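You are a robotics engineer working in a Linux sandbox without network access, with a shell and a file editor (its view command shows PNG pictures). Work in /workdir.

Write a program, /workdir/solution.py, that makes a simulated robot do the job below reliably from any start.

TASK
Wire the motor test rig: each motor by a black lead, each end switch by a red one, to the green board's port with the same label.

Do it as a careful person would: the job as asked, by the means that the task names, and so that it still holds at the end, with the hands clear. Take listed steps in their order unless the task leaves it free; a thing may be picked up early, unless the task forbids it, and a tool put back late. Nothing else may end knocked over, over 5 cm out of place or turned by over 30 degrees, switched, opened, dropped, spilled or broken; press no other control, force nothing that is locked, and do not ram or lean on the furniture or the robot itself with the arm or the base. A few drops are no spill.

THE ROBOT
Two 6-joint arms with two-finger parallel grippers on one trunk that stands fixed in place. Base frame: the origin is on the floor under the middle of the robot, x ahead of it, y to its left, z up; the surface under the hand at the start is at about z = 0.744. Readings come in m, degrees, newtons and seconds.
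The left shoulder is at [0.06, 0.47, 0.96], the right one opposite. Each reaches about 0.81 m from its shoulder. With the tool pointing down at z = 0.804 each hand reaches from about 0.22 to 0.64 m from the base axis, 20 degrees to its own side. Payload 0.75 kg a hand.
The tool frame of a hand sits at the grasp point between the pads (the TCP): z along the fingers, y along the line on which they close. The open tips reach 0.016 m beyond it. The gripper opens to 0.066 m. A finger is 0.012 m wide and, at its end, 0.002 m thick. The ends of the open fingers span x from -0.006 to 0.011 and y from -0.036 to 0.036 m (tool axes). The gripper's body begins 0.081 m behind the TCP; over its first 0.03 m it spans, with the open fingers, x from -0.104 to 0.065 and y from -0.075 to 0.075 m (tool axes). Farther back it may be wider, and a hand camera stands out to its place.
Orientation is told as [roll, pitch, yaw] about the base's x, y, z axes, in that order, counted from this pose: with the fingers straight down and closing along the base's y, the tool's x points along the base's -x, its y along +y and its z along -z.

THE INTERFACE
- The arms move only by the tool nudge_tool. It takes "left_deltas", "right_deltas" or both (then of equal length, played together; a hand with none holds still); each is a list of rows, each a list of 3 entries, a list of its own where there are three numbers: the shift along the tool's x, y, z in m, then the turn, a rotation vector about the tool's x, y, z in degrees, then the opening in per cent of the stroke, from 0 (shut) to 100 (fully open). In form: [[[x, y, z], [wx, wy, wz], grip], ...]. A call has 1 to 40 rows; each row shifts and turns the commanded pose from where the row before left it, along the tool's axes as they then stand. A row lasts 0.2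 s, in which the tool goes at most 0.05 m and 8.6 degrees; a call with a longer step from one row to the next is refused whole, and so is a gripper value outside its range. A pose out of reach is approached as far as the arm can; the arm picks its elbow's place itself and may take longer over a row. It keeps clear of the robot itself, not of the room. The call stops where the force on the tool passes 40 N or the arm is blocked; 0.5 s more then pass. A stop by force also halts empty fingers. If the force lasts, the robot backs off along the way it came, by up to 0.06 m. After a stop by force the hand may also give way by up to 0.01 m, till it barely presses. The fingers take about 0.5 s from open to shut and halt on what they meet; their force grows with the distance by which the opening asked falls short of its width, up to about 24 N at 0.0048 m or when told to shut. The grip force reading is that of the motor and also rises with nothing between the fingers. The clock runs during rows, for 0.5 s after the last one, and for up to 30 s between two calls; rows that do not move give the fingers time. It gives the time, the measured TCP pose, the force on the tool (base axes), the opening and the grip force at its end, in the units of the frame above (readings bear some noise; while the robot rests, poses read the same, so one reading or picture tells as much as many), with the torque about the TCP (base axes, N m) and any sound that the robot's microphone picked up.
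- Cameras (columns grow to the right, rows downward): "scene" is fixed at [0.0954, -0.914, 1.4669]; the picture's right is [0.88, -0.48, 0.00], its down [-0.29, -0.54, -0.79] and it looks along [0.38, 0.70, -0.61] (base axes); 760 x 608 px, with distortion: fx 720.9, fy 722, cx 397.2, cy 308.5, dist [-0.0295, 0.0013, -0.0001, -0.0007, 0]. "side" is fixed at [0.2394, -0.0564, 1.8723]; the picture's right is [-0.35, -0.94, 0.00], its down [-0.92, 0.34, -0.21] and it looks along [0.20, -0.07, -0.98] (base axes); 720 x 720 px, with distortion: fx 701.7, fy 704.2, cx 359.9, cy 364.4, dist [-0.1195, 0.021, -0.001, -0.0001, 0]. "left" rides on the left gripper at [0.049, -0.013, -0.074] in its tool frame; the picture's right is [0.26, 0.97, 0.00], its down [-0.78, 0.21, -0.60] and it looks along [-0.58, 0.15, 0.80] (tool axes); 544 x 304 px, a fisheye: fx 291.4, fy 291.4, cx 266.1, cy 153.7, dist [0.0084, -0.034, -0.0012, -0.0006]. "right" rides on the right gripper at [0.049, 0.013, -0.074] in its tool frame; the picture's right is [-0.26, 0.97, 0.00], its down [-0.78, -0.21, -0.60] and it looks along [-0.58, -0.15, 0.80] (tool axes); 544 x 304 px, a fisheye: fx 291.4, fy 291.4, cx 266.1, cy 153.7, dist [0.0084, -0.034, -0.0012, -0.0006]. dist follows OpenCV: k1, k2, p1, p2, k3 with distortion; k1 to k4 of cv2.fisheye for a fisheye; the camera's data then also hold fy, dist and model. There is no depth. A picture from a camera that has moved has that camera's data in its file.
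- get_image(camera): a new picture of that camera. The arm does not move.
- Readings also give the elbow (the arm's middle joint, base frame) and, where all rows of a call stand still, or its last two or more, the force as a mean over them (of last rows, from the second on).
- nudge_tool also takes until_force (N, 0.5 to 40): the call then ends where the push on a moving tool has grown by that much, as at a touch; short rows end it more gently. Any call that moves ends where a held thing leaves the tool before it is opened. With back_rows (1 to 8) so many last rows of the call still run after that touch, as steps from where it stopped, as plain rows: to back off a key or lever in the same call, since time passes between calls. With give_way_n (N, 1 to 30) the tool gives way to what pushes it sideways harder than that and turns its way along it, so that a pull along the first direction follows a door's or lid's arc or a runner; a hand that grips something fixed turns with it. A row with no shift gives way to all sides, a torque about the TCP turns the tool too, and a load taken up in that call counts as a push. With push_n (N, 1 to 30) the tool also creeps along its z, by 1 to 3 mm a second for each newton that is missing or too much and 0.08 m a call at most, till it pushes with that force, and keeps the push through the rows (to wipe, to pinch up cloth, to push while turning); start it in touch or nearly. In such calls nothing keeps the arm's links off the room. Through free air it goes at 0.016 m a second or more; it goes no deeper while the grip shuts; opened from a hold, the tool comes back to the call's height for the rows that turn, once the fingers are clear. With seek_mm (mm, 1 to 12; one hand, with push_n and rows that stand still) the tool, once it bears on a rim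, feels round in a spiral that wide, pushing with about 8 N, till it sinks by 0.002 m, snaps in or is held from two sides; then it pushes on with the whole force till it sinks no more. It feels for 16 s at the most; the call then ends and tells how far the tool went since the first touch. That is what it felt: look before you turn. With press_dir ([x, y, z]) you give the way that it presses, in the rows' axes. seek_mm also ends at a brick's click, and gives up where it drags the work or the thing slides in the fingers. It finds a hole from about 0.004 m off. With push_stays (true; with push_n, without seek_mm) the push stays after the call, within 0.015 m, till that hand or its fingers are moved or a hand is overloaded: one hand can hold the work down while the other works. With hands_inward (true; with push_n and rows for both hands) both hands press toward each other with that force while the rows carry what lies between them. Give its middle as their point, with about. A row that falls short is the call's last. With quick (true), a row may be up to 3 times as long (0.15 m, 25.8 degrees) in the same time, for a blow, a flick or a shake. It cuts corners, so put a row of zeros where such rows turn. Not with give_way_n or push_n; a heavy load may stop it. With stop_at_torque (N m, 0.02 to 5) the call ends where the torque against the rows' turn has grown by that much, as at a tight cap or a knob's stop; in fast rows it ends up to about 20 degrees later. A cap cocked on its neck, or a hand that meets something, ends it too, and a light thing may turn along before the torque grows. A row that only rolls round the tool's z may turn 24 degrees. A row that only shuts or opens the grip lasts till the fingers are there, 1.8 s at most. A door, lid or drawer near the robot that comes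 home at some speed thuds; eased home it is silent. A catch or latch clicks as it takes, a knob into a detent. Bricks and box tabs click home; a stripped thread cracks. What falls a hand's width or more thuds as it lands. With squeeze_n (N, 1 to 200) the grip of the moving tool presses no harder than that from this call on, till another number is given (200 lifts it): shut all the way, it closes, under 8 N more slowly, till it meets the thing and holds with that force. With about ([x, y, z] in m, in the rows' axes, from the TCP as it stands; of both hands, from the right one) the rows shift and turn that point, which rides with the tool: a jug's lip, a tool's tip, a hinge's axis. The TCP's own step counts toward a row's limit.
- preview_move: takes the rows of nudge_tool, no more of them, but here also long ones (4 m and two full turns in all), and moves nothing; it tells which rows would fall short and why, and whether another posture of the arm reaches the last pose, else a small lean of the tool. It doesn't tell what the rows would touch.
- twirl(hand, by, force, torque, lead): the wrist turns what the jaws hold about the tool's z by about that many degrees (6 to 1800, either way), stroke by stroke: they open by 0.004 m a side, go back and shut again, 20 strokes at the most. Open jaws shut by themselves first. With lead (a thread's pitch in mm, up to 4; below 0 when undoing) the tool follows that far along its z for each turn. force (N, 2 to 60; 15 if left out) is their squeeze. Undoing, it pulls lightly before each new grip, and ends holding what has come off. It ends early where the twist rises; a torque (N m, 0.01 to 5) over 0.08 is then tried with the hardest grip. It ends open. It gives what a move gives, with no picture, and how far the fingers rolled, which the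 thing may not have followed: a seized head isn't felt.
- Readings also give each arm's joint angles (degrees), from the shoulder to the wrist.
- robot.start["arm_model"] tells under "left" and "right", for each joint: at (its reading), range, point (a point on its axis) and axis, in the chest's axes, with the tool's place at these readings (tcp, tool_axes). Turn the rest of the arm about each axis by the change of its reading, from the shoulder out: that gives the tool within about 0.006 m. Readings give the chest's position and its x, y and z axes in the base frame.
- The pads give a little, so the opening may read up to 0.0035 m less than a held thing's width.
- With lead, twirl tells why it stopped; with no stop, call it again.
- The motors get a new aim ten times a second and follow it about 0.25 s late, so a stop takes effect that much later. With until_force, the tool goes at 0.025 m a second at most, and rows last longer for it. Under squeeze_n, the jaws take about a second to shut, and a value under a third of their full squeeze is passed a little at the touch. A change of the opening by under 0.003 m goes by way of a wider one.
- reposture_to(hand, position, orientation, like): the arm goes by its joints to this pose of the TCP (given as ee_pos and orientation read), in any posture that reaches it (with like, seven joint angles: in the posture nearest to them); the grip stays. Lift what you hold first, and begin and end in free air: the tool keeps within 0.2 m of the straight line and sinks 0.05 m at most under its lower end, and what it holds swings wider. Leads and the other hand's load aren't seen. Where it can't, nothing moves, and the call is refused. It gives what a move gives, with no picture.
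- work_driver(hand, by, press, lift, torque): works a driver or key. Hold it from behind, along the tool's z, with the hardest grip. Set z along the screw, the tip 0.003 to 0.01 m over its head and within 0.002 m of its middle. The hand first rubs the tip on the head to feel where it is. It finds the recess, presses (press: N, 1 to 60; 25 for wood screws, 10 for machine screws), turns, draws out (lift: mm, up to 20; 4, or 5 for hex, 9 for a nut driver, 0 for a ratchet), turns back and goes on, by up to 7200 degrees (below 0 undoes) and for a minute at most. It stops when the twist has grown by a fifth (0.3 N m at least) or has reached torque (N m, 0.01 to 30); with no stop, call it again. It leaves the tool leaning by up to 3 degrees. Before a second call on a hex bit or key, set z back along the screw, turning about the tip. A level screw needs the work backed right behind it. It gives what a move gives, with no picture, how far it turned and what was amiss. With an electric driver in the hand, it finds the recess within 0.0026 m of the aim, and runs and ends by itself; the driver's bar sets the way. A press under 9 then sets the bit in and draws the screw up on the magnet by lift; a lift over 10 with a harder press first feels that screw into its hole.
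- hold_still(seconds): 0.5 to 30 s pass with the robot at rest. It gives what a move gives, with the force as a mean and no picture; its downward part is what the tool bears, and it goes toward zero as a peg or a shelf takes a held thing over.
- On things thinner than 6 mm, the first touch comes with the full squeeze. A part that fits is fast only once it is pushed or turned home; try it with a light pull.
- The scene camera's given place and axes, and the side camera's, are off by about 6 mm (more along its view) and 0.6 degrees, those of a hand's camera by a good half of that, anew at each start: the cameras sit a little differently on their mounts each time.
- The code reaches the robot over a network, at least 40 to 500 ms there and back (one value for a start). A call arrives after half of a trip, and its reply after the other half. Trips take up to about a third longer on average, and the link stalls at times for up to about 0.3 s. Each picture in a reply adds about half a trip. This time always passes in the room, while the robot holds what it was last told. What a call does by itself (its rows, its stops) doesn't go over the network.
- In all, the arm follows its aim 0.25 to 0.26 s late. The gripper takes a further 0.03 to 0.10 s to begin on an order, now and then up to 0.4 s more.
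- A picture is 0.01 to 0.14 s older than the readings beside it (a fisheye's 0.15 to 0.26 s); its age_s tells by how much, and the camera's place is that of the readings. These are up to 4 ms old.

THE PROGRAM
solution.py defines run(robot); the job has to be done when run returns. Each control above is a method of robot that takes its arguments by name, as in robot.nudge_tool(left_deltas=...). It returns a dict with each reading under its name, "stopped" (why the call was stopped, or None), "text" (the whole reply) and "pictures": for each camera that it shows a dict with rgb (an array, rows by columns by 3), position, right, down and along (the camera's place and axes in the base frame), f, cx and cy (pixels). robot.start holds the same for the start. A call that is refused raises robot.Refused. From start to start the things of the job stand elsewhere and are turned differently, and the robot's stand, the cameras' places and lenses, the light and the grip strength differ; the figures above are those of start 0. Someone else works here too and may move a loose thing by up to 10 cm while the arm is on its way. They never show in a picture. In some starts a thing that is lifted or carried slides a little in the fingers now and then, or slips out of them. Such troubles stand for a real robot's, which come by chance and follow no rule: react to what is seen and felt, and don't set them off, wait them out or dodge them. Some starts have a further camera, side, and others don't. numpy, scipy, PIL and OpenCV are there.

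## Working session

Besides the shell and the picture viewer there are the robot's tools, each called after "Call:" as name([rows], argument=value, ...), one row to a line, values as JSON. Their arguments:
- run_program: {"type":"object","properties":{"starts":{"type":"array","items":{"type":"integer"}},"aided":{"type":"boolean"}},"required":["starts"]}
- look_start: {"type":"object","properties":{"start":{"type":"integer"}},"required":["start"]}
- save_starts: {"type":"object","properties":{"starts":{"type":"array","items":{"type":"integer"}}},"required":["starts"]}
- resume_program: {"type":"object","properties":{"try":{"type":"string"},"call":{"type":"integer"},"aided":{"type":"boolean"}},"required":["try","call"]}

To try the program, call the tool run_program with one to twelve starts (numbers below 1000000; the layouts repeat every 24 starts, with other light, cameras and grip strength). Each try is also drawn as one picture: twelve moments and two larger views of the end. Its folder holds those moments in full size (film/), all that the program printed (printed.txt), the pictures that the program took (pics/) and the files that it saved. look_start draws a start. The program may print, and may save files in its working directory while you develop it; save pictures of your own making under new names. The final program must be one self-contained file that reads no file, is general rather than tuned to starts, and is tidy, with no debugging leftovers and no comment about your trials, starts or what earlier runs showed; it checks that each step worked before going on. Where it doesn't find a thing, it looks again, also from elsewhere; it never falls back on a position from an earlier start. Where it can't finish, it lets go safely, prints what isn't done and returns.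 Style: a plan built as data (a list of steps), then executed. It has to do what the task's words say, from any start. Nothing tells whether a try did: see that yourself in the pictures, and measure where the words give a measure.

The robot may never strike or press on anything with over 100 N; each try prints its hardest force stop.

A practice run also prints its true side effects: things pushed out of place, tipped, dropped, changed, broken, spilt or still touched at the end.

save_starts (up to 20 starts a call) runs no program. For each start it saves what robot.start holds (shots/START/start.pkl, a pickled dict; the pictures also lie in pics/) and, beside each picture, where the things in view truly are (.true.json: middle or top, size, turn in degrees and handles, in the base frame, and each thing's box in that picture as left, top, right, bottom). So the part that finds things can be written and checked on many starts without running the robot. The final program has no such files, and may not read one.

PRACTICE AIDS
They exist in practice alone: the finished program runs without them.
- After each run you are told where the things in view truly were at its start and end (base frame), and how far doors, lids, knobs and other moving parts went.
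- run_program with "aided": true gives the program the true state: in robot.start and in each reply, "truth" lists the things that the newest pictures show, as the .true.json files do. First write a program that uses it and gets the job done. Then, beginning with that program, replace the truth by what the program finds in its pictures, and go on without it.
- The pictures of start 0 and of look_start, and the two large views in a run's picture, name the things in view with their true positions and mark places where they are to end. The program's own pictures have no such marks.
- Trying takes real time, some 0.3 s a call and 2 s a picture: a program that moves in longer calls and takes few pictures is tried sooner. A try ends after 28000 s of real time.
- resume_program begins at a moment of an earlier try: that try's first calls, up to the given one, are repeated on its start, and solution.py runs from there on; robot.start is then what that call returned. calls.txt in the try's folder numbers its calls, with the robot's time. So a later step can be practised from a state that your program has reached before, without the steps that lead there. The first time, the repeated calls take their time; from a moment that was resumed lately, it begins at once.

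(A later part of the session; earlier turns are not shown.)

```bash
cd /workdir && cat parts/p6_room.py; cat dev.py; cat build.sh; cat ed.py; cat t27.py
```

```text
# ---------------------------------------------------------------- room for the hands
HAND_BOXES = [(-0.104, -0.03, 0.033, -0.16, -0.081), (-0.035, 0.03, 0.075, -0.111, -0.081),
              (0.03, 0.065, 0.026, -0.111, -0.06), (-0.04, 0.04, 0.04, -0.24, -0.111)]
HAND_POINTS = np.array([(x, y, z) for x0, x1, half, z0, z1 in HAND_BOXES for z in np.linspace(z0, z1, 9 if x0 > 0 else 2)
                        for x in np.linspace(x0, x1, 5) for y in np.linspace(-half, half, int(half / 0.009) + 1)])
FINGER_POINTS = np.vstack([FINGER_PARTS[0][:4] * (1 - s) + FINGER_PARTS[0][4:] * s for s in (0, 0.05, 0.1, 0.17, 0.25, 0.35, 0.5, 0.7, 1)]
                          + FINGER_PARTS[1:])
PLATFORM_X, PLATFORM_Z = 0.175, 0.83


def finger_points(gap):
    one = FINGER_POINTS + [0, gap / 2, 0]
    return np.vstack([one, one * [1, -1, 1]])


def off_platform(pose):
    """Whether the hand keeps clear of the platform that the arms stand on."""
    x, _, z = pose(HAND_POINTS).T
    return not np.any((x < PLATFORM_X + 0.005) & (z < PLATFORM_Z + 0.005))


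def spans(link, y, margin):
    """Whether the lead between these two ports passes that y of the rig."""
    ys = PORTS[list(link), 1]
    return (y > ys.min() - margin) & (y < ys.max() + margin)


def dome(link, grid):
    """The heights within which the lead between two ports stands, whichever way it leans."""
    a, b = PORTS[list(link)] + BODY * UP
    share = (grid - a)[..., :2] @ (b - a)[:2] / np.sum((b - a)[:2] ** 2)
    chord = a + share[..., None] * (b - a)
    inside = 0.08 ** 2 * (1 - ((share - 0.5) / 0.6) ** 2) - np.sum((grid - chord)[..., :2] ** 2, -1)
    return np.where(inside > 0, chord[..., 2] + np.sqrt(np.abs(inside)), 0)


class Grasp:
    """A way to take a plug. A straight one holds it fit for plugging in; any other serves to move it."""
    def __init__(self, lean, twist, roll, spare, straight, back_to_front=False):
        self.swing, self.twist, self.spare, self.straight = 90 + lean, twist, spare, straight
        self.R = lying(0).T @ about(0, roll) @ tool(twist + (0 if back_to_front else 180), lean)
        self.pinch = np.array([-0.0015, 0, -0.014 + lean * 0.00005 if straight else -0.0105])
        self.cost = abs(roll) / 8 + (0.014 - spare) * 150 + (abs(lean + 27) / 14 + abs(twist) / 7 if straight else abs(lean) / 40 + abs(twist) / 20)

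    def pose(self, plug):
        return plug.pose @ Pose(self.R, self.pinch - self.R @ PINCH)

    def gap(self, plug):
        return SHAPES[plug.wide, False].width + self.spare + 0.02 * abs(math.sin(math.radians(self.twist)))


STRAIGHT_GRASPS = sorted((Grasp(lean, twist, roll, spare, True) for lean in (-35, -31, -27, -22, -16, -9, -2) for twist in (-20, -10, 0, 10, 20)
                          for roll in (-14, -7, 0, 7, 14) for spare in (0.014, 0.008)), key=lambda grasp: grasp.cost)
PLAIN_GRASPS = [Grasp(lean, 0, roll, 0.014, True) for lean, roll in ((-27, 0), (-27, 10), (-27, -10), (-12, 0), (-12, 10), (-12, -10))]
MOVING_GRASPS = sorted((Grasp(lean, twist, roll, spare, False, back) for lean in (-33, -20, 0, 20, 36) for twist in (-48, -35, -20, 0, 20, 35, 48)
                        for roll in (-28, -14, 0, 14, 28) for spare in (0.014, 0.008) for back in (False, True)), key=lambda grasp: grasp.cost)
REACHING_GRASPS = [grasp for grasp in MOVING_GRASPS if grasp.R[2, 2] > 0.3]  # the fingers lean towards the tip, and so carry it farther


class Room:
    """What the hands must keep clear of: the wall, the rig with its wiring, and the loose leads."""
    CELL, CORNER = 0.002, np.array([-0.16, -0.44])

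    def __init__(self, calibration, wall, filled=(), arches=(), plugs=()):
        self.rig, self.reaches, self.wall, self.plugs = calibration.rig(), calibration.reaches, wall, plugs
        self.pluggers = {}
        grid = plane_grid(self.CORNER[0], -self.CORNER[0], self.CORNER[1], -self.CORNER[1], 0, self.CELL)
        hard, soft = floor_height(grid).astype(np.float32), np.zeros(grid.shape[:2], np.float32)
        for port in filled:
            x, y = np.moveaxis(np.abs(grid[..., :2] - PORTS[port, :2]), -1, 0)
            hard[(x < 0.007) & (y < 0.01)] = PORTS[port, 2] + BODY + 0.006
            soft = np.maximum(soft, ((x < 0.11) & (y < 0.14) & (grid[..., 0] > -0.07)) * np.float32(PORTS[port, 2] + 0.07))
        self.wiring = np.max([np.zeros_like(soft)] + [dome(link, grid) for link in arches], 0).astype(np.float32)
        grow = lambda heights, cells: cv2.dilate(heights, cv2.getStructuringElement(cv2.MORPH_ELLIPSE, (2 * cells + 1,) * 2))
        self.near, self.far = grow(hard, 1), np.maximum(grow(hard, 4), THICK)
        self.aloft = np.maximum(grow(np.maximum(np.maximum(hard, self.wiring) + 0.01, soft), 9), 0.022)

    def clearance(self, points, heights):
        """The least height of the points above a map."""
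        P = self.rig.inv(points)
        i, j = np.clip((P[:, :2] - self.CORNER) / self.CELL + 0.5, 0, np.array(heights.shape) - 1).astype(int).T
        return float(np.min(P[:, 2] - heights[i, j]))

    def off_wall(self, pose):
        return self.wall - self.rig.inv(pose(np.vstack([HAND_POINTS, finger_points(0.04)])))[:, 0].max()

    def fits(self, pose):
        return self.off_wall(pose) > 0.007 and self.clearance(pose(HAND_POINTS), self.far) > 0.004 and off_platform(pose)

    def takes(self, side, pose):
        return self.reaches(side, pose) and self.fits(pose) and self.clearance(pose(HAND_POINTS), self.wiring) > -0.01

    def loose_points(self, but=None):
        """Points on the tops of the loose plugs and of their leads."""
        plugs = [plug for plug in self.plugs if plug is not but]
        leads = [plug.lead for plug in plugs if but is None or plug is not but.mate]
        leads = [lead[:-1] + s * np.diff(lead, axis=0) + LEAD_RADIUS * UP for lead in leads for s in (0, 0.33, 0.67)]
        return [np.vstack([np.zeros((0, 3))] + part) for part in ([plug.pose(np.vstack([plug.shape.top, plug.shape.nose])) for plug in plugs], leads)]

    @staticmethod
    def crowding(pose, gap, loose):
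        """The cost of what lies under or between the fingers."""
        cost = 0.0
        for points, price in zip(loose, (7, 4)):
            x, y, z = pose.inv(points).T
            depth = PINCH[2] - z
            outside = np.max([-depth, -0.0006 - 0.36 * depth - x, x - 0.0089 - 0.2 * depth, np.abs(y) - gap / 2 - 0.0033 - 0.43 * depth], 0)
            cost += price * np.clip(1 - outside.min(initial=1) / 0.005, 0, 1.5)
        return cost

    def grasp_pose(self, side, plug, grasp):
        """The hand's pose for that grasp, or None where it has no room or is out of reach."""
        pose = grasp.pose(plug)
        if not self.reaches(side, pose):
            return None
        lift = max(0.0005 - self.clearance(pose(finger_points(grasp.gap(plug))), self.near), 0)
        pose = pose.shifted(lift * UP)
        return pose if lift < (0.0035 if grasp.straight else 0.0055) and self.fits(pose) else None

    def best_grasp(self, side, plug, grasps, yaw=None):
        """The cheapest of the grasps, with the hand's yaw near the given one: its cost, the side and the grasp."""
        best, loose = (np.inf, None, None), self.loose_points(plug)
        for grasp in grasps if np.linalg.norm(plug.middle - SHOULDERS[side]) < 0.8 else ():
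            pose = grasp.cost < best[0] and self.grasp_pose(side, plug, grasp)
            if pose and (yaw is None or abs(yaw_of(side, pose) - yaw) < 180):
                cost = grasp.cost + self.crowding(pose, grasp.gap(plug), loose) + 200 * max(0.015 - self.off_wall(pose), 0)
                cost += 400 * (pose.p[2] - grasp.pose(plug).p[2]) + 40 * max(stretch(side, pose) - 0.565, 0)
                cost += 60 * max(-self.clearance(pose(HAND_POINTS), self.wiring), 0)
                best = cheapest([best, (cost, side, grasp)])
        return best

    def viewpoints(self, arm, point, distance):
        """Poses from which the arm's camera sees a point between its open fingers, each with its cost."""
        ray, roll = unit(np.array([-0.012, 0, 0.02]) - arm.mount.p), joints_of(arm.side, arm.read)[5]
        for yaw, lean in itertools.product(range(-180, 180, 30), (-30, -20, -10, 0, 10, 20)):
            R = tool(yaw, lean)
            pose = Pose(R, point - R @ (arm.mount.p + distance * ray))
            back = 1.2 * max(-self.clearance(pose(finger_points(STROKE)), self.aloft), 0)
            pose = pose.shifted(-back * R @ ray)
            if self.reaches(arm.side, pose) and self.fits(pose) and self.off_wall(pose) > 0.02:
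                yield angle(R @ ray, -UP) / 10 + abs(joints_of(arm.side, pose)[5] - roll) / 90 + back / 0.02, pose

    def way(self, arm, goal, load):
        """Poses that lead straight up, over all that stands between, and straight down to the goal."""
        start = arm.goal
        roll = abs(joints_of(arm.side, start)[5] - joints_of(arm.side, goal)[5])
        count = int(max(np.linalg.norm(goal.p - start.p) / 0.025, roll / 7.5, angle(start.R[:, 2], goal.R[:, 2]) / 7.5)) + 1
        poses = [start] + arm.between(start, goal, count)
        points = np.vstack([HAND_POINTS, finger_points(arm.opening), load])
        for i, pose in enumerate(poses):
            margin = min(0.025, self.off_wall(start) + 0.01 * i, self.off_wall(goal) + 0.01 * (count - i))
            poses[i] = pose.shifted(self.rig.R[:, 0] * min(self.off_wall(pose) - margin, 0))
        heights = [pose.p[2] + max(-self.clearance(pose(points), self.aloft), 0) for pose in poses]
        for i, pose in enumerate(poses):
            pose = pose.shifted((max(h - 0.012 * max(abs(i - j) - 1, 0) for j, h in enumerate(heights)) - pose.p[2]) * UP)
            for _ in range(12):
                q = joints_of(arm.side, pose)
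                inward = unit((SHOULDERS[arm.side] - pose.p + HAND * pose.R[:, 2]) * [1, 1, 0])
                pose = pose.shifted(max(stretch(arm.side, pose) - LONGEST, 0) * inward + 0.008 * UP * (q[4] < 12 or abs(q[3]) > 75))
            poses[i] = pose
        return poses + [goal]

    def kept_off(self, pose):
        return pose.shifted(self.rig.R[:, 0] * min(self.off_wall(pose) - 0.012, 0))

    def follows(self, side, poses):
        """Whether the arm reaches all these poses, its wrist turning smoothly from each to the next."""
        return (all(self.reaches(side, pose, 100) for pose in poses)
                and np.abs(np.diff([joints_of(side, pose) for pose in poses], axis=0)).max() < 45)

"""dev harness: logs to log.txt, pictures with fits, state pickles for resume"""
import sys,time,pickle,os,traceback,functools
import numpy as np, cv2, core
from core import *
np.set_printoptions(precision=1,suppress=True,linewidth=220)
LOG=None; ST=dict(n=0,last=None,fits=[],depth=0,t=0,truth=None,t0=time.time())
def log(*a):
    global LOG
    if LOG is None: LOG=open('log.txt','w',buffering=1)
    print(*a,file=LOG)
def fmt(x):
    if isinstance(x,Pose): n=x.R[:,2]; return f'P{x.p*1000}b{np.degrees(np.arctan2(n[0],n[2])):.0f}'
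    if isinstance(x,Plug):
        n=x.pose.R[:,2]; return f"{'B' if x.wide else 'r'}{'e'*x.shape.on_edge}{CAL[0].rig().inv(x.middle)*1000}h{np.degrees(np.arctan2(n[1],n[0])):.0f}"
    if isinstance(x,Arm): return x.side
    if isinstance(x,Dock): return 'edge' if abs(x.mouth.R[0,0])<0.5 else 'flat'
    if isinstance(x,(tuple,list)): return '('+','.join(fmt(y) for y in x)+')'
    if isinstance(x,float): return f'{x:.3g}'
    if isinstance(x,np.ndarray): return str(x*1000) if x.size==3 else 'arr'
    if isinstance(x,Grasp): return f'G{"s" if x.straight else "m"}{x.swing}t{x.twist}c{x.cost:.1f}'
    return str(x)
CAL=[None]; FILM=[1]; LIMIT=[4200]
class Spy:
    def __init__(s,robot): s.robot=robot; s.start=robot.start; s.Refused=robot.Refused
    def __getattr__(s,name):
        if name.startswith('__'): raise AttributeError(name)
        def f(**k):
            if time.time()-ST['t0']>LIMIT[0] and name!='get_image': raise RuntimeError('watchdog')
            r=getattr(s.robot,name)(**k); ST['n']+=1; ST['truth']=r.get('truth') or ST['truth']; ST['t']=r.get('t',ST['t'])
            if r.get('heard') or r.get('stopped'): log(f"  ! #{ST['n']} {name} heard={r.get('heard')} stopped={str(r.get('stopped')).replace('it sank and bears again, or is held from two sides; the commanded pose is now t','sank').replace('stopped in ','')[:70]}",*[v for a,v in r.items() if 'went since' in a and 'stopped' not in a])
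            if name=='nudge_tool' and ('short' in r['text'] or 'reach' in r['text']): log('  TEXT',[l for l in r['text'].split('\n') if 'short' in l or 'reach' in l])
            if name in('nudge_tool','reposture_to'):
                h=k.get('hand') or ('left' if 'left_deltas' in k else 'right')
                log(f"    #{ST['n']}",name[:3],h[0],len(k.get(h+'_deltas',[])),{a:b for a,b in k.items() if a in('push_n','squeeze_n','seek_mm')} or '',r[h+'_ee_pos'],r[h+'_orientation'],'F',r[h+'_wrist_force'],'op',r[h+'_opening'],'q',r[h+'_joint angles'][4:],'t',r['t'])
            return r
        return f
def flush():
    if ST['last']:
        n,v=ST['last']; cv2.imwrite(f'p{n:03d}.png',v.rgb[...,::-1]); im=cv2.resize(v.rgb,None,fx=2,fy=2,interpolation=cv2.INTER_CUBIC)
        for f in ST['fits']:
            for u,g,sh in zip(f.u,f.good,f.shown):
                if sh: cv2.circle(im,tuple(int(x) for x in np.round((u+.5)*2-.5)),1,(0,255,255) if g else (255,0,255),-1)
        if ST['fits']: cv2.imwrite(f'd{n:03d}.jpg',im[...,::-1])
        pickle.dump(slim(v),open(f'p{n:03d}.pkl','wb'))
    ST['last']=None; ST['fits']=[]
def slim(v): return dict(pose=v.pose,tool=v.tool,f=v.f,c=v.c,k=v.k,fingers=np.packbits(v.fingers),rig=CAL[0].rig(),truth=v.truth,n=v.n)
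def loadview(d,n):
    s=pickle.load(open(f'{d}/p{n:03d}.pkl','rb')); rgb=cv2.imread(f'{d}/p{n:03d}.png')[...,::-1].copy(); R=s['pose'].R
    v=View(dict(rgb=rgb,right=R[:,0],down=R[:,1],along=R[:,2],position=s['pose'].p,f=s['f'][0],fy=s['f'][1],cx=s['c'][0],cy=s['c'][1],dist=s['k'][:4],model='fisheye'))
    v.tool=s['tool']; v.fingers=np.unpackbits(s['fingers']).reshape(rgb.shape[:2]); v.blocked=np.maximum(v.rim,cv2.dilate(v.fingers,np.ones((5,5)))); v.rigpose=s['rig']; v.truth=s['truth']; v.n=n
    return v
def truth_near(p):
    c=[t for t in ST['truth'] or [] if 'plug' in t['name']]
    if not c: return ''
    t=min(c,key=lambda t:np.linalg.norm(np.array(t['centre'])-p)); return f"TRUE d{(np.array(t['centre'])-p)*1000} yaw {t['yaw']} tilt {t['tilt']}"
def held_truth(arm):
    h=ST['job'].hold
    if not h or h.arm is not arm or not ST['truth']: return ()
    P=arm.pose@h.pose; return truth_near(P([0,0,(NOSE-BODY)/2])),f'mine tilt {angle(P.R[:,2],-UP):.0f}'
def ortho(S,step=0.001,x0=-0.1,x1=0.34,y0=-0.56,y1=0.56):
    g=plane_grid(x0,x1,y0,y1,0.004,step); P=S.rig(g); im=np.zeros(g.shape,np.float32); best=np.full(g.shape[:2],9.)
    for v in S.views:
        u=v.project(P); d=np.where(v.shows(u),np.linalg.norm(P-v.pose.p,axis=-1),9); m=d<best; im[m]=v.sample(u,v.rgb.astype(np.float32))[m]; best=np.minimum(best,d)
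    im=np.ascontiguousarray(im[::-1,::-1].astype(np.uint8))
    def px(Q):
        q=S.rig.inv(Q); return np.round(np.stack([(y1-q[...,1])/step,(x1-q[...,0])/step],-1)).astype(np.int32)
    for k,p in enumerate(S.plugs):
        c=(0,255,255) if p.wide else (255,255,0)
        cv2.line(im,tuple(px(p.middle)),tuple(px(p.pose([0,0,0.02]))),(0,0,255),1); cv2.putText(im,f'{k} {p.score:.2f}',tuple(px(p.middle)+[-20,-12]),0,0.4,c,1)
        for q in p.lead: cv2.circle(im,tuple(px(q)),1,tuple(int(x) for x in np.random.default_rng(min(k,S.plugs.index(p.mate)) if p.mate in S.plugs else k+50).integers(80,255,3)),-1)
    return im
def hook():
    def wrap(owner,name,after):
        f=getattr(owner,name)
        @functools.wraps(f)
        def g(*a,**k):
            r=f(*a,**k); after(r,*a); return r
        setattr(owner,name,g)
    def looked(v,arm,*a):
        flush(); v.n=ST['n']; v.truth=ST['truth']; ST['last']=(ST['n'],v)
        log(f"    #{ST['n']} look {arm.side[0]}",v.rig and f'{v.rig.count} {v.rig.share:.2f} s{v.rig.strain:.0f} {v.rig.moved[:3]*1000}','pinch',CAL[0].rig().inv(v.tool(PINCH))*1000,*held_truth(arm))
    wrap(Arm,'look',looked)
    def inhand(f,v,shape,*a):
        guess=ST['job'].hold.pose
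        ST['fits'].append(f); h=v.tool.inv@f.pose; log(f"   held#{v.n} b{np.degrees(np.arctan2(h.R[0,2],h.R[2,2])):.0f} pinch{h.inv(PINCH)[::2]*1000} sc {f.score:.2f}",'EDGE'*shape.on_edge,f"(guess b{np.degrees(np.arctan2(guess.R[0,2],guess.R[2,2])):.0f} {guess.inv(PINCH)[::2]*1000})")
    wrap(core,'plug_in_hand',inhand)
    def atrest(f,v,shape,guess,*a):
        ST['fits'].append(f); log(f'   rest#{v.n} {fmt(Plug(f.pose,f.model))} tilt{f.pose.R[2,1:]*57.3} moved{(f.pose.p-guess.p)*1000} sc {f.score:.2f}')
    wrap(core,'plug_at_rest',atrest)
    def surveyed(S,job,port):
        log(f"   survey s{ST['n']:03d} views {len(S.views)} plugs {len(S.plugs)} mated {sum(p.mate is not None for p in S.plugs)} wall {S.wall:.3f} minscore {min([p.score for p in S.plugs],default=0):.2f} norig {sum(v.rig is None for v in S.views)}",[(p.tether,fmt(p)) for p in S.plugs if p.tether is not None]); cv2.imwrite(f"s{ST['n']:03d}.jpg",ortho(S)[...,::-1])
        pickle.dump(dict(views=[v.n for v in S.views],plugs=[(p.pose,p.wide) for p in S.plugs]),open(f"s{ST['n']:03d}.pkl",'wb'))
    wrap(Job,'survey',surveyed)
    def settled(r,arm,*a):
        goal=a[-1]
        log('     err',(arm.pose(PINCH)-goal(PINCH))*1000,'goal',CAL[0].rig().inv(goal(PINCH))*1000)
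    wrap(Arm,'settle',settled)
    def went(r,arm,*goals):
        if FILM[0] and len(goals)>14 and ST.get('film') and ST['job'].hold and goals[-1].p[2]>1.05:
            ST['film']=0; cv2.imwrite(f"h{ST['n']:03d}.jpg",arm.robot.get_image(camera='scene')['pictures']['scene']['rgb'][...,::-1])
    wrap(Arm,'go',went)
    wrap(core,'break_in',lambda r,v,lead,c: log(f'   break#{v.n} at{CAL[0].rig().inv(c)[:2]*1000} from{CAL[0].rig().inv(lead[0])[:2]*1000} {r:.2f}'))
    wrap(core,'slot_lightness',lambda r,v,rig,port: r is not None and r<0.75 and log(f'   slot#{v.n} {port} {r:.2f}'))
    ml=core.match_labels
    def labels(views,rig):
        r=ml(views,rig); log('   hues',len(views),np.array([np.degrees(np.angle(label_hue(views,rig,l))) for l in LABELS]),r)
        return r or (len(views)>3 and [(10,5),(11,4),(6,0),(7,2),(8,1),(9,3)])
    core.match_labels=labels
    for name in 'advance choose pick grip set_upright press_home plug_in lay_out swing_round read_labels check_ports draw_out overlap'.split():
        def make(name,f):
            def g(self,*a):
                if name=='advance':
                    pickle.dump({k:v for k,v in self.__dict__.items() if k not in('robot','arms')}|dict(arms={s:{k:v for k,v in x.__dict__.items() if k!='robot'} for s,x in self.arms.items()}),open(f"st{ST['n']:03d}.pkl",'wb'))
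                if name not in('choose','overlap','grip'): log(f"> #{ST['n']} {name}{fmt(a[:1] if name=='plug_in' else a)}",f"t={ST['t']:.0f} real={time.time()-ST['t0']:.0f} filled={sorted(self.filled)}" if name=='advance' else '')
                if name=='lay_out': ST['film']=1
                try: r=f(self,*a)
                except Trouble as e:
                    log(f"< #{ST['n']} {name} TROUBLE {e}"); ST['troubles']=ST.get('troubles',0)+(name=='advance')
                    if ST['troubles']>=ST.get('most',99): raise RuntimeError('too many troubles')
                    raise
                if name=='overlap': r and log(f"   overlap {fmt(a[1:])} {r:.2f}")
                elif r is not None: log(f"< {name} {fmt(r)}")
                if name=='lay_out': log('   lane',self.laid and self.rig.inv(self.laid[-1][[0,-1]])[:,:2].ravel()*1000)
                if name=='set_upright': h=self.hold; log(f'   upright b{swing_of(h.pose):.0f}')
                if name=='grip': h=self.hold; log('   grasp',h.arm.side,f'swing{swing_of(h.pose):.0f} tw{a[3]} roll{np.degrees(h.taken.R[2,1]):.0f}','op',h.arm.opening)
                if name=='check_ports': log('   filled',sorted(self.filled))
                if name=='read_labels': log('   links',self.links)
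                return r
            return g
        if hasattr(Job,name): setattr(Job,name,make(name,getattr(Job,name)))
def start(robot,state=None):
    hook(); r=Spy(robot)
    if state:
        r.start=robot.hold_still(seconds=0.5); ST['n']=int(state[-7:-4])+1
    job=Job(r)
    if state:
        d=pickle.load(open(state,'rb'))
        for s,x in d.pop('arms').items(): job.arms[s].__dict__.update(x)
        job.__dict__.update(d)
    CAL[0]=job.calibration; ST['job']=job
    return job
def finish(job):
    flush()
    for c in ('scene','side'):
        try: cv2.imwrite(f'end_{c}.jpg',job.robot.get_image(camera=c)['pictures'][c]['rgb'][...,::-1])
        except Exception: pass
    print('filled',len(job.filled),f"t={ST['t']:.0f} real={time.time()-ST['t0']:.0f} cpu={time.process_time():.0f}")
def play(robot,state=None,goes=26,most=99,plan=None):
    ST['most']=most
    import threading; t=threading.Timer(LIMIT[0]+200,lambda: os._exit(3)); t.daemon=True; t.start()
    job=start(robot,state); job.goes_left=goes; core.print=log
    try:
        if not state: job.execute(PREPARATION)
        job.wanted=[]; job.execute(plan or wiring_plan(job.links))
    except Exception: log(traceback.format_exc()); print(traceback.format_exc()[-300:])
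    finish(job)
cd /workdir; cat parts/p*.py > core.py; python3 -m pyflakes core.py 2>/dev/null | head; cd /tmp; python3 -c "import runpy; runpy.run_path('/workdir/solution.py')['run']" && echo ok
def sub(f,*pairs):
    f='/workdir/'+f; s=open(f).read()
    for a,b in zip(pairs[::2],pairs[1::2]):
        assert s.count(a)==1,(f,a,s.count(a)); s=s.replace(a,b)
    open(f,'w').write(s)
def cut(f,start,end,new):
    f='/workdir/'+f; s=open(f).read(); assert s.count(start)==1,(start,s.count(start)); i=s.index(start); j=s.index(end,i+1) if end else len(s)
    open(f,'w').write(s[:i]+new+s[j:])
import sys,off,dev,core,t13,time,glob,numpy as np
from core import *
from dev import fmt
for a in sys.argv[1:]:
    d,sn,port=a.split(':'); port=int(port); job,views=off.restore('runs/'+d,int(sn)); S=off.survey(job,views); rec=t13.fake(job); job.hold=None
    t=time.time(); c=job.choose(S,port); print(a,fmt(c),end=' '); t13.W[0]=c[0].shape.width-0.001; n=len(job.laid)
    job.carry(S,*c); print([ (job.rig.inv(l[[0,-1]])[:,:2].ravel()*1000).round() for l in job.laid[n:]],f'top{max(a.p[2] for s,a in rec):.2f} {time.time()-t:.0f}s')
```

```bash
cd /workdir && sed -n 1,420p parts/p7_job.py
```

```text
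# ---------------------------------------------------------------- the job
FLATTEST = 56  # degrees off upright from which a held plug can still be set upright against an edge
REACH = {wide: length - 0.065 for wide, length in Survey.LENGTH.items()}  # of a half-wired lead over the table
SPAN = {wide: length + 0.036 for wide, length in Survey.LENGTH.items()}  # from a held plug to the tip of the other
DRAG = 0.03  # how far a lead is pulled along as it is laid, so that its last plug comes into line
NO_LOAD = np.zeros((0, 3))
# Ways to turn a plug while its lead is lifted: cost, pitch, roll and spin. A lead that hangs from a dipping plug keeps a kink.
TILTS = sorted((abs(pitch - 30) / 30 + max(-pitch, 0) / 8 + abs(roll) / 60 + abs(spin) / 25, pitch, roll, spin)
               for pitch in range(-45, 46, 15) for roll in range(-75, 76, 15) for spin in (-25, 0, 25))
KINK_COST = 4  # for hanging a lead from the plug that goes in second: its kink would stand that plug on its edge
HUNG, PEELED = 1.0, 0.45  # how far along its arc a lead is lifted to hang free, or to swing about its other end


class Trouble(Exception):
    """Something didn't work as it should; the job looks again and has another go."""


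def swing_of(held):
    """The angle between the fingers and a plug with this pose in the tool's frame."""
    return math.degrees(math.atan2(held.R[0, 2], held.R[2, 2]))


def dragged(tail, head, span):
    """Where the tail of a lead comes to lie when its head is brought to a place."""
    gap = (tail - head) * [1, 1, 0]
    return tail - unit(gap) * np.maximum(np.linalg.norm(gap, axis=-1, keepdims=True) - span, 0)


def held_at(swing, depth=0.016):
    return Pose(about(1, swing), PINCH + about(1, swing) @ [0, 0, depth])


def swung(held, swing):
    return held.turned(about(1, swing - swing_of(held)), PINCH - [0, 0, 0.004])


class Dock:
    """How a hand brings a plug to a port. Places are counted from the port's mouth, with x pointing away from the hand.

    The hand leans away from the lead, so that this can't loop round it: over the near side, or along the rig
    for a plug that is held on its edge. It comes down through a high and a low point, on the near side of any wiring."""
    def __init__(self, calibration, room, port, yaw, roofed, most_lean):
        self.calibration, self.room, self.most_lean = calibration, room, most_lean
        self.back = np.array([0.011, 0, 0]) if yaw and WIDE[port] else BACKS[port]
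        self.mouth = Pose(about(2, yaw), PORTS[port])
        self.high, self.low = np.array([(-0.04, 0, 0.1), (-0.04, 0, 0.035)] if roofed else [(-0.015, 0, 0.05), (-0.015, 0, 0.03)]) @ self.mouth.R

    @property
    def frame(self):
        return self.calibration.rig() @ self.mouth

    def hand_at(self, tip, lean, held):
        """The hand's pose that brings the tip of a plug which is held like this to a place."""
        return self.frame @ Pose(tool(0, lean - swing_of(held)), tip) @ Pose(p=[0, 0, -NOSE]) @ held.inv

    def leans(self, side, held, spare=0.0):
        """The leans, rising, through which this arm can bring such a plug to the port; it is plugged in at the last."""
        def takes(tip, lean, held):
            pose = self.hand_at(tip, lean, held)
            return (self.room.reaches(side, pose, 125) and stretch(side, pose) < 0.603 - spare and self.room.fits(pose)
                    and off_platform(pose_of(side, self.calibration.joints(side, pose))))

        def serves(lean):
            stops = [(self.back + (0.008, 0, -0.006), held), (-NOSE * UP, swung(held, lean))]
            return lean < max(swing_of(held) + 1, 11) and all(takes(tip, lean, how) for tip, how in stops)

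        leans = [lean for lean in range(10, self.most_lean + 1, 2) if all(takes(tip, lean, held) for tip in (self.high, self.low))]
        leans = [lean for i, lean in enumerate(leans) if lean == leans[0] + 2 * i]
        last = next(filter(serves, leans[::-1]), 0)
        return [lean for lean in leans if lean <= last]


class Hold:
    """A plug in a hand: how it was taken, its pose in the tool's frame, the swings that it may have come to since
    it was last seen, and the port at which it has been, if any."""
    def __init__(self, arm, plug, twist):
        self.arm, self.plug, self.taken, self.heading = arm, plug, arm.pose, bearing(plug.pose.R[:, 2]) + twist
        held, self.port, self.swings = arm.pose.inv @ plug.pose, None, range(0, 110, 4)
        self.pose = Pose(about(1, swing_of(held)), held.p * [1, 0, 1])

    def check(self):
        if abs(self.arm.opening + 0.001 - self.plug.shape.width) > 0.0014:
            raise Trouble("the fingers don't hold the plug by its sides")

    def layings(self, spot, heading, topple):
        """The hand's poses that lay the plug down flat at a spot, cheapest first; on its edge, it is toppled, best to that side."""
        swing, options = swing_of(self.pose), []
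        rolls = {52 * topple: 0, -52 * topple: 2.5} if self.plug.shape.on_edge else {0: 0, 15: 0.7, -15: 0.7}
        for roll, pitch in itertools.product(rolls, (0, 15, -15)):
            R = about(2, heading) @ about(0, roll) @ tool(180 * (swing > 0), swing - math.copysign(90, swing) + pitch)
            pose = Pose(R, spot - R @ PINCH)
            lowest = pose(np.vstack([self.load, finger_points(0.028)]))[:, 2].min()
            drop = max(lowest + 0.015 - pose(HAND_POINTS)[:, 2].min(), 0)
            if drop < 0.012:
                options.append((rolls[roll] + abs(pitch) / 20 + drop / 0.004, pose.shifted((TABLE_Z + 0.0008 + drop - lowest) * UP)))
        return sorted(options, key=lambda option: option[0])

    def nose(self, pose):
        return pose.R @ self.pose.R[:, 2]

    def arc(self, low, tail, share, pitch, roll, spin, count=16):
        """Poses that peel the lead off the table, from a low pose on, for that share of the way to above its tail."""
        pinch, heading, poses = low(PINCH), bearing(self.nose(low)), []
        for t in np.linspace(0, share * np.pi / 2, count + 1)[1:]:
            up, along = math.sin(t) ** 1.2, 1 - math.cos(t) ** 1.2
            R = about(2, heading + spin * up ** 2) @ about(1, -pitch * up) @ about(0, roll * up) @ about(2, -heading)
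            shift = along * (tail - pinch) * [1, 1, 0] + up * (TABLE_Z + SPAN[self.plug.wide] - 0.015 - pinch[2]) * UP
            poses.append(low.turned(R, pinch).shifted(shift))
        return poses

    def twist(self, pose, heading):
        """By how much the other plug, hanging from this pose, is turned from landing flat along the heading."""
        nose, wide = (pose.R @ self.pose.R)[:, [2, 0 if self.plug.shape.on_edge else 1]].T
        return wrapped(2 * (bearing(wide - wide[2] / (1.001 + nose[2]) * (nose + UP)) - heading - 90)) / 2

    @property
    def load(self):
        return self.pose(self.plug.shape.points)

    @property
    def tip(self):
        return self.pose([0, 0, NOSE])


class Job:
    def __init__(self, robot):
        self.robot, self.calibration = robot, Calibration(0, 0, 0)
        self.arms = {side: Arm(robot, side, self.calibration) for side in SIDES}
        self.parked = dict.fromkeys(SIDES, False)
        self.wall, self.room, self.hold = 0.3, None, None
        self.links, self.partner, self.wanted, self.filled = [], {}, [], set()
        self.bystanders, self.shunned, self.laid, self.tally, self.goes_left = [], [], [], collections.Counter(), 60

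    @property
    def rig(self):
        return self.calibration.rig()

    @property
    def arches(self):
        return [link for link in self.links if self.filled.issuperset(link)]

    def towards(self, port):
        """Which way along the rig a port lies from its partner: 1 or -1."""
        return np.sign(PORTS[port, 1] - PORTS[self.partner[port], 1])

    # ---- moving about
    def travel(self, arm, goal, gap=None):
        for other in self.arms.values():
            if other is not arm and not self.parked[other.side]:
                self.park(other)
        self.parked[arm.side] = False
        self.move(arm, goal, gap)

    def move(self, arm, goal, gap=None):
        arm.anchor()
        load = self.hold.load if self.hold and self.hold.arm is arm else NO_LOAD
        if not arm.go(*self.room.way(arm, goal, load), gap=gap, rest=1):
            raise Trouble(arm.hindrance)

    def park(self, arm):
        self.move(arm, Pose(tool(), SHOULDERS[arm.side] * [0, 1.1, 0] + [0.28, 0, 1.05]), gap=STROKE)
        self.parked[arm.side] = True

    def station(self, side, x, y, z):
        """A pose at or behind this place of the rig's frame from which the hand's camera looks ahead and down."""
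        poses = (self.rig @ Pose(tool(0, min(130 * back - 10, 0)), [x - back, y, z]) for back in np.arange(0, 0.2, 0.01))
        return next((pose for pose in poses if self.room.reaches(side, pose)), None)

    def pictures(self, ys, x=0.0, z=0.24):
        """Pictures from above these places along the rig, each by the nearer arm."""
        views = []
        for side in sorted(SIDES, key=lambda side: self.parked[side]):
            sign, arm = np.sign(SHOULDERS[side][1]), self.arms[side]
            for y in sorted(ys, key=lambda y: sign * y):
                pose = self.station(side, x, y, z)
                if pose and sign * self.rig([0, y, 0])[1] >= 0:
                    self.travel(arm, pose, gap=STROKE)
                    views.append(arm.look())
        return views

    def look_closely(self, point):
        options = [(cost + 2 * self.parked[side], arm, pose) for side, arm in self.arms.items()
                   for cost, pose in self.room.viewpoints(arm, point, 0.12)]
        if options:
            _, arm, pose = cheapest(options)
            self.travel(arm, pose, gap=STROKE)
            return arm.look()

    # ---- getting to know the place
    def find_rig(self):
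        pictures = self.robot.start["pictures"]
        for arm in self.arms.values():
            arm.find_mount(pictures[arm.side])
        x, y, yaw, score = locate_rig([View(picture) for picture in pictures.values()])
        self.calibration.x[:3] = x, y, yaw
        self.room = Room(self.calibration, self.wall)
        for arm in self.arms.values():
            self.park(arm)

    def calibrate(self, side):
        arm, sign, seen = self.arms[side], np.sign(SHOULDERS[side][1]), 0
        for yaw, lean, x, z in ((0, 0, -0.04, 0.24), (70, -15, 0, 0.18), (-70, -15, 0, 0.18), (0, 0, -0.06, 0.2), (-40, 0, -0.04, 0.26), (40, 0, -0.04, 0.16)):
            poses = (self.rig @ Pose(tool(sign * yaw, lean), [x, sign * y, z]) for y in np.arange(0.1, 0.5, 0.01))
            self.travel(arm, next(pose for pose in poses if sign * pose.p[1] > 0.05 and self.room.reaches(side, pose)), gap=STROKE)
            seen += arm.look().rig is not None
            if seen == 3:
                return
        raise Trouble("the %s hand's camera doesn't make out the rig" % side)

    def read_labels(self):
        views = []
        for ys in ((-0.18, 0.18), (-0.27, -0.06, 0.06, 0.27)):
            views += self.pictures(ys, x=-0.06)
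            self.links = match_labels(views, self.rig)
            if self.links:
                self.partner = {a: b for link in self.links for a, b in (link, link[::-1])}
                return
        raise Trouble("the labels aren't made out")

    def survey(self, port):
        """Looks over the table, from more places where plugs are missing, above all the one for this port."""
        views, tethers = [], {other: -self.towards(other) for other in self.filled if self.partner[other] not in self.filled}
        for count, x, z in ((8, 0.0, 0.24), (7, 0.06, 0.21), (5, -0.08, 0.24)):
            views += self.pictures((np.arange(count) - (count - 1) / 2) * 0.135, x, z)
            self.wall = find_wall(views[:8], self.rig)
            survey = Survey(views, self.rig, self.wall, self.filled)
            for wide in (False, True):
                survey.pair(wide, {other: way for other, way in tethers.items() if WIDE[other] == wide}, self.bystanders)
            self.room = Room(self.calibration, self.wall, self.filled, self.arches, survey.plugs)
            if self.partner[port] in tethers:
                if survey.hanging_on(self.partner[port]):
                    break
            elif count < 8 or len(survey.plugs) + len(self.filled) >= len(PORTS):
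                break
        return survey

    def freshness(self, plug):
        """Counts up for the leads that the hands have laid; 0 for any other."""
        return max((i + 1 for i, lane in enumerate(self.laid) if gaps_between(plug.lead, lane).mean() < 0.02), default=0)

    def overlap(self, survey, plug, other):
        """How surely the other lead lies on this one, from -1 to 1; 0 where they don't meet."""
        signs = [sign * (-0.7 if survey.covered(end) else 0.7) for sign, a, b in ((1, plug, other), (-1, other, plug)) for end in b.ends if end.meets(a.sure_lead)]
        points, later = crossings(plug.sure_lead, other.sure_lead), np.sign(self.freshness(other) - self.freshness(plug))
        for point in points:
            view = next((view for spot, view in survey.close_views if np.linalg.norm(spot - point) < 0.02), None)
            view = view or self.look_closely(point) or survey.best_views(point)[0]
            survey.close_views.append((point, view))
            signs.append((break_in(view, plug.lead, point) - break_in(view, other.lead, point)) / 0.25)
        return np.clip(np.nansum(signs) + later * bool(signs), -1, 1)

    def uppermost(self, survey, plug):
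        """A plug of the uppermost of the leads that lie on this plug's lead; None where that lies free."""
        pile, top = [plug], None
        for _ in survey.leads():
            others = [other for other in survey.leads() if not any(other in lower.ends for lower in pile)]
            doubt, other = cheapest([(-0.1, None)] + [(-self.overlap(survey, pile[-1], other), other) for other in others])
            if other is None:
                break
            pile, top = pile + [other], other
        return top

    def empty_ports(self):
        """Looks which of the filled ports have lost their plug; a port that looks empty is seen from more places."""
        signs = {port: [] for port in self.filled}
        for ys in ((-0.25, -0.13, -0.04, 0.04, 0.13, 0.25), (-0.29, -0.2, -0.09, 0, 0.09, 0.2, 0.29)):
            for view in self.pictures(ys, x=-0.04, z=0.2):
                for port, seen in signs.items():
                    lightness = slot_lightness(view, self.rig, port)
                    seen += [] if lightness is None else [lightness > 0.55]
            if all(seen and all(seen) for seen in signs.values()):
                break
        return {port for port, seen in signs.items() if seen and np.mean(seen) < 0.5}

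    def check_ports(self):
        """Strikes off the ports that look empty, if a plug was heard to come out or is found lying loose."""
        popped = any("pop" in arm.heard for arm in self.arms.values())
        for arm in self.arms.values():
            arm.heard = ""
        for port in self.empty_ports():
            self.filled.discard(port)
            if not popped and not any(plug.wide == WIDE[port] for plug in self.survey(port).plugs):
                self.filled.add(port)

    # ---- choosing
    def docks(self, port, on_edge=False):
        """The docks that a plug passes; it goes into the port at the last.

        A wide plug that is held on its edge is first set upright from the near side, with the hand leaning
        so little that it stays above the wiring when it is then turned along the rig."""
        roofed = any(port not in link and self.filled.intersection(link) and spans(link, PORTS[port, 1], 0.03) for link in self.links)
        along = -90 * self.towards(port)
        yaws = [0] if not on_edge else [0, along] if WIDE[port] else [along]
        return [Dock(self.calibration, self.room, port, yaw, roofed, 38 if len(yaws) == 1 else 18) for yaw in yaws]

    def pluggers(self, port, on_edge=False):
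        """The arms that can plug into the port, each with a cost and the widest swing that it may hold the plug at."""
        if (port, on_edge) not in self.room.pluggers:
            options = self.room.pluggers[port, on_edge] = {}
            for (cost, spare, steepest), side in itertools.product(((0, 0.025, 18), (3, 0.012, 30)), SIDES):
                leans = side not in options and min((dock.leans(side, held_at(70), spare) for dock in self.docks(port, on_edge)), key=len)
                if leans and leans[0] <= steepest:
                    options[side] = cost + max(28 - leans[-1], 0) / 3, leans[-1] + FLATTEST
        return self.room.pluggers[port, on_edge]

    def unwinding_yaw(self, plug, port):
        """The yaw from which the hand brings the plug to the port without winding the lead round the fingers."""
        chord = bearing(plug.middle - (plug.lead[-1] if plug.tether is None else self.rig(PORTS[plug.tether])))
        return chord + wrapped(bearing(plug.pose.R[:, 2]) - chord) - 180 * self.towards(port)

    def failures(self, plug):
        return sum(np.linalg.norm(plug.middle - spot) < 0.015 for spot in self.shunned)

    def handicap(self, plug):
        """What speaks against taking this plug: goes that have failed there, or a half-wired lead that passes over it."""
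        tethers = [other.lead for other in self.room.plugs if other.tether is not None and other is not plug]
        return 3 * self.failures(plug) + 12 * any(gaps_between(lead, plug.middle[None]).min() < 0.022 for lead in tethers)

    def straight_way(self, plug, port):
        """The cost, side and grasp for taking this plug straight to the port."""
        options = [(np.inf, None, None)]
        for side, (price, swing) in self.pluggers(port, plug.shape.on_edge).items():
            grasps = [grasp for grasp in STRAIGHT_GRASPS if grasp.swing <= swing]
            cost, side, grasp = self.room.best_grasp(side, plug, grasps, self.unwinding_yaw(plug, port))
            options.append((cost + price + self.handicap(plug), side, grasp))
        return cheapest(options)

    def moving_way(self, plug, port):
        """The cost, side and grasp for laying this plug elsewhere, better by an arm that can plug into the port."""
        options = []
        for side in SIDES:
            for price, grasps in [(0, MOVING_GRASPS)] if side in self.pluggers(port) else [(6, REACHING_GRASPS), (9, MOVING_GRASPS)]:
                cost, _, grasp = self.room.best_grasp(side, plug, grasps)
                options.append((cost + price + self.handicap(plug), side, grasp))
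        return cheapest(options)

    def taking_cost(self, spot, heading, port):
        """How hard it would be to take a plug that lay like this straight to the port."""
        R, best = lying(math.radians(heading)), 28
        ghost = Plug(Pose(R, spot + 0.01 * R[:, 2]), SHAPES[WIDE[port], False])
        ghost.lead = [spot - 0.3 * R[:, 2]]
        for (side, (price, swing)), grasp in itertools.product(self.pluggers(port).items(), PLAIN_GRASPS):
            pose = grasp.pose(ghost)
            cost = price + grasp.cost / 2 + max(stretch(side, pose) - 0.565, 0) / 0.01
            if grasp.swing <= swing and cost < best:
                works = self.room.grasp_pose(side, ghost, grasp) and abs(yaw_of(side, pose) - self.unwinding_yaw(ghost, port)) < 180
                best = min(best, cost + 9 * (not works))
        return best

    def spot_cost(self, spot, heading, port):
        """How badly a plug that is laid about here serves the port."""
        ahead = lying(math.radians(heading))[:, 2]
        return np.mean([self.taking_cost(spot + 0.015 * k * ahead, heading + 12 * k, port) for k in (-1, 0, 1)])

    def handover_cost(self, spot, port):
        """How badly a plug that is laid here serves for the other arm to take the lead over, if only that one reaches the port."""
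        if self.hold.arm.side in self.pluggers(port):
            return np.inf
        return min((4 + max(np.linalg.norm((spot - SHOULDERS[side])[:2]) - 0.64, 0) / 0.01 for side in self.pluggers(port)), default=np.inf)

    def natural_port(self, plug):
        """The port at which a loose lead would best begin."""
        y = self.rig.inv(plug.lead)[:, 1].mean()
        links = [link for link in self.links if WIDE[link[0]] == plug.wide]
        part, board = min(links, key=lambda link: abs(y - 0.9 * PORTS[link[0], 1]) + len(self.filled.intersection(link)))
        return part if plug.wide else board

    def detour(self, leads, links):
        """How far, along the rig, these leads lie from these pairs of ports when they are shared out best."""
        ys = [self.rig.inv(lead.lead)[:, 1].mean() for lead in leads]
        ys += [np.nan] * (len(links) - len(ys))
        return min(np.nansum([abs(y - 1.6 * PORTS[list(link), 1].mean()) for y, link in zip(order, links)]) for order in itertools.permutations(ys, len(links)))

    def tail_cost(self, port, head, tail):
        """How badly a lead's other end comes to lie once its head is in the port: slack, or on the wrong side."""
        gap = (self.rig.inv(tail) - PORTS[port])[:2]
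        cost = max(REACH[WIDE[port]] - 0.04 - np.linalg.norm(gap), 0) / 0.015 + max(gap[1] * self.towards(port) + 0.06, 0) / 0.015
        return cost + 40 * (unit(head - tail)[1] * self.towards(port) < -0.3)

    def choose(self, survey, port):
        """The loose plug to take next, the port it is meant for, and the side and grasp to take it with.

        The best lead for the port is taken straight to it. Where it lies under another lead, or so that it
        can't be taken so, the one or the other is first laid elsewhere; the last item is the lead to lay it clear of."""
        wide, link = WIDE[port], next(link for link in self.links if port in link)
        leads = [lead for lead in survey.leads() if lead.wide == wide]
        links = [other for other in self.links if WIDE[other[0]] == wide and not self.filled.intersection(other)]
        detours = [self.detour([other for other in leads if other is not lead], [other for other in links if other != link])
                   + self.detour([lead], [link]) + 0.3 * (lead.mate is None) for lead in leads]
        best = (np.inf,)
        for detour, lead in sorted(zip(detours, leads), key=lambda pair: pair[0]):
            cost = (detour - min(detours)) / 0.04
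            top = (cost < best[0] or not wide) and self.tally["uncovered", port] < 5 and self.uppermost(survey, lead)
            for plug in top.ends if top else ():
                goal = self.natural_port(plug)
                effort, side, grasp = self.moving_way(plug, goal)
                best = cheapest([best, (cost + (9 if wide else -50) + effort, plug, goal, side, grasp, lead)])
            cost += 40 * bool(top)
            for plug in lead.ends if cost < best[0] else ():
                effort, side, grasp = self.straight_way(plug, port)
                best = cheapest([best, (cost + effort + self.tail_cost(port, plug.middle, plug.lead[-1]), plug, port, side, grasp, None)])
            cost += 9 + 3 * self.tally["laid", port]
            for plug in lead.ends if cost < best[0] else ():
                effort, side, grasp = self.moving_way(plug, port)
                best = cheapest([best, (cost + effort, plug, port, side, grasp, None)])
        if best[0] == np.inf:
            raise Trouble("no lead can be taken")
        self.tally["uncovered", port] += best[-1] is not None
        return best[1:]

    def lanes(self, plug, port, spared, origin, hung):
        """Straight places for a held lead, cheapest first: the cost, the spots for its tail and its held end, and the lift.

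        The lead gets there hanging free, if that is allowed, or with its tail dragged along from the origin."""
        span, xs, ys = SPAN[plug.wide], np.arange(0.135, self.wall - 0.05, 0.022), np.arange(-0.57, 0.58, 0.03)
        spots = self.rig([(x, y, THICK / 2) for x in xs for y in ys])
        spots = spots[np.linalg.norm(spots - origin, axis=1) > span - 0.01]
        free = np.array([[(a, y, 0), (b, y + way * math.sqrt(span ** 2 - (b - a) ** 2), 0)] for a, b, y, way in itertools.product(xs, xs, ys, (1, -1))])
        free = self.rig(free[(np.abs(free[:, 1, 1]) < 0.58) & hung] + THICK / 2 * UP)
        lanes = np.vstack([np.stack([dragged(origin, spots, span), spots], 1), free])
```

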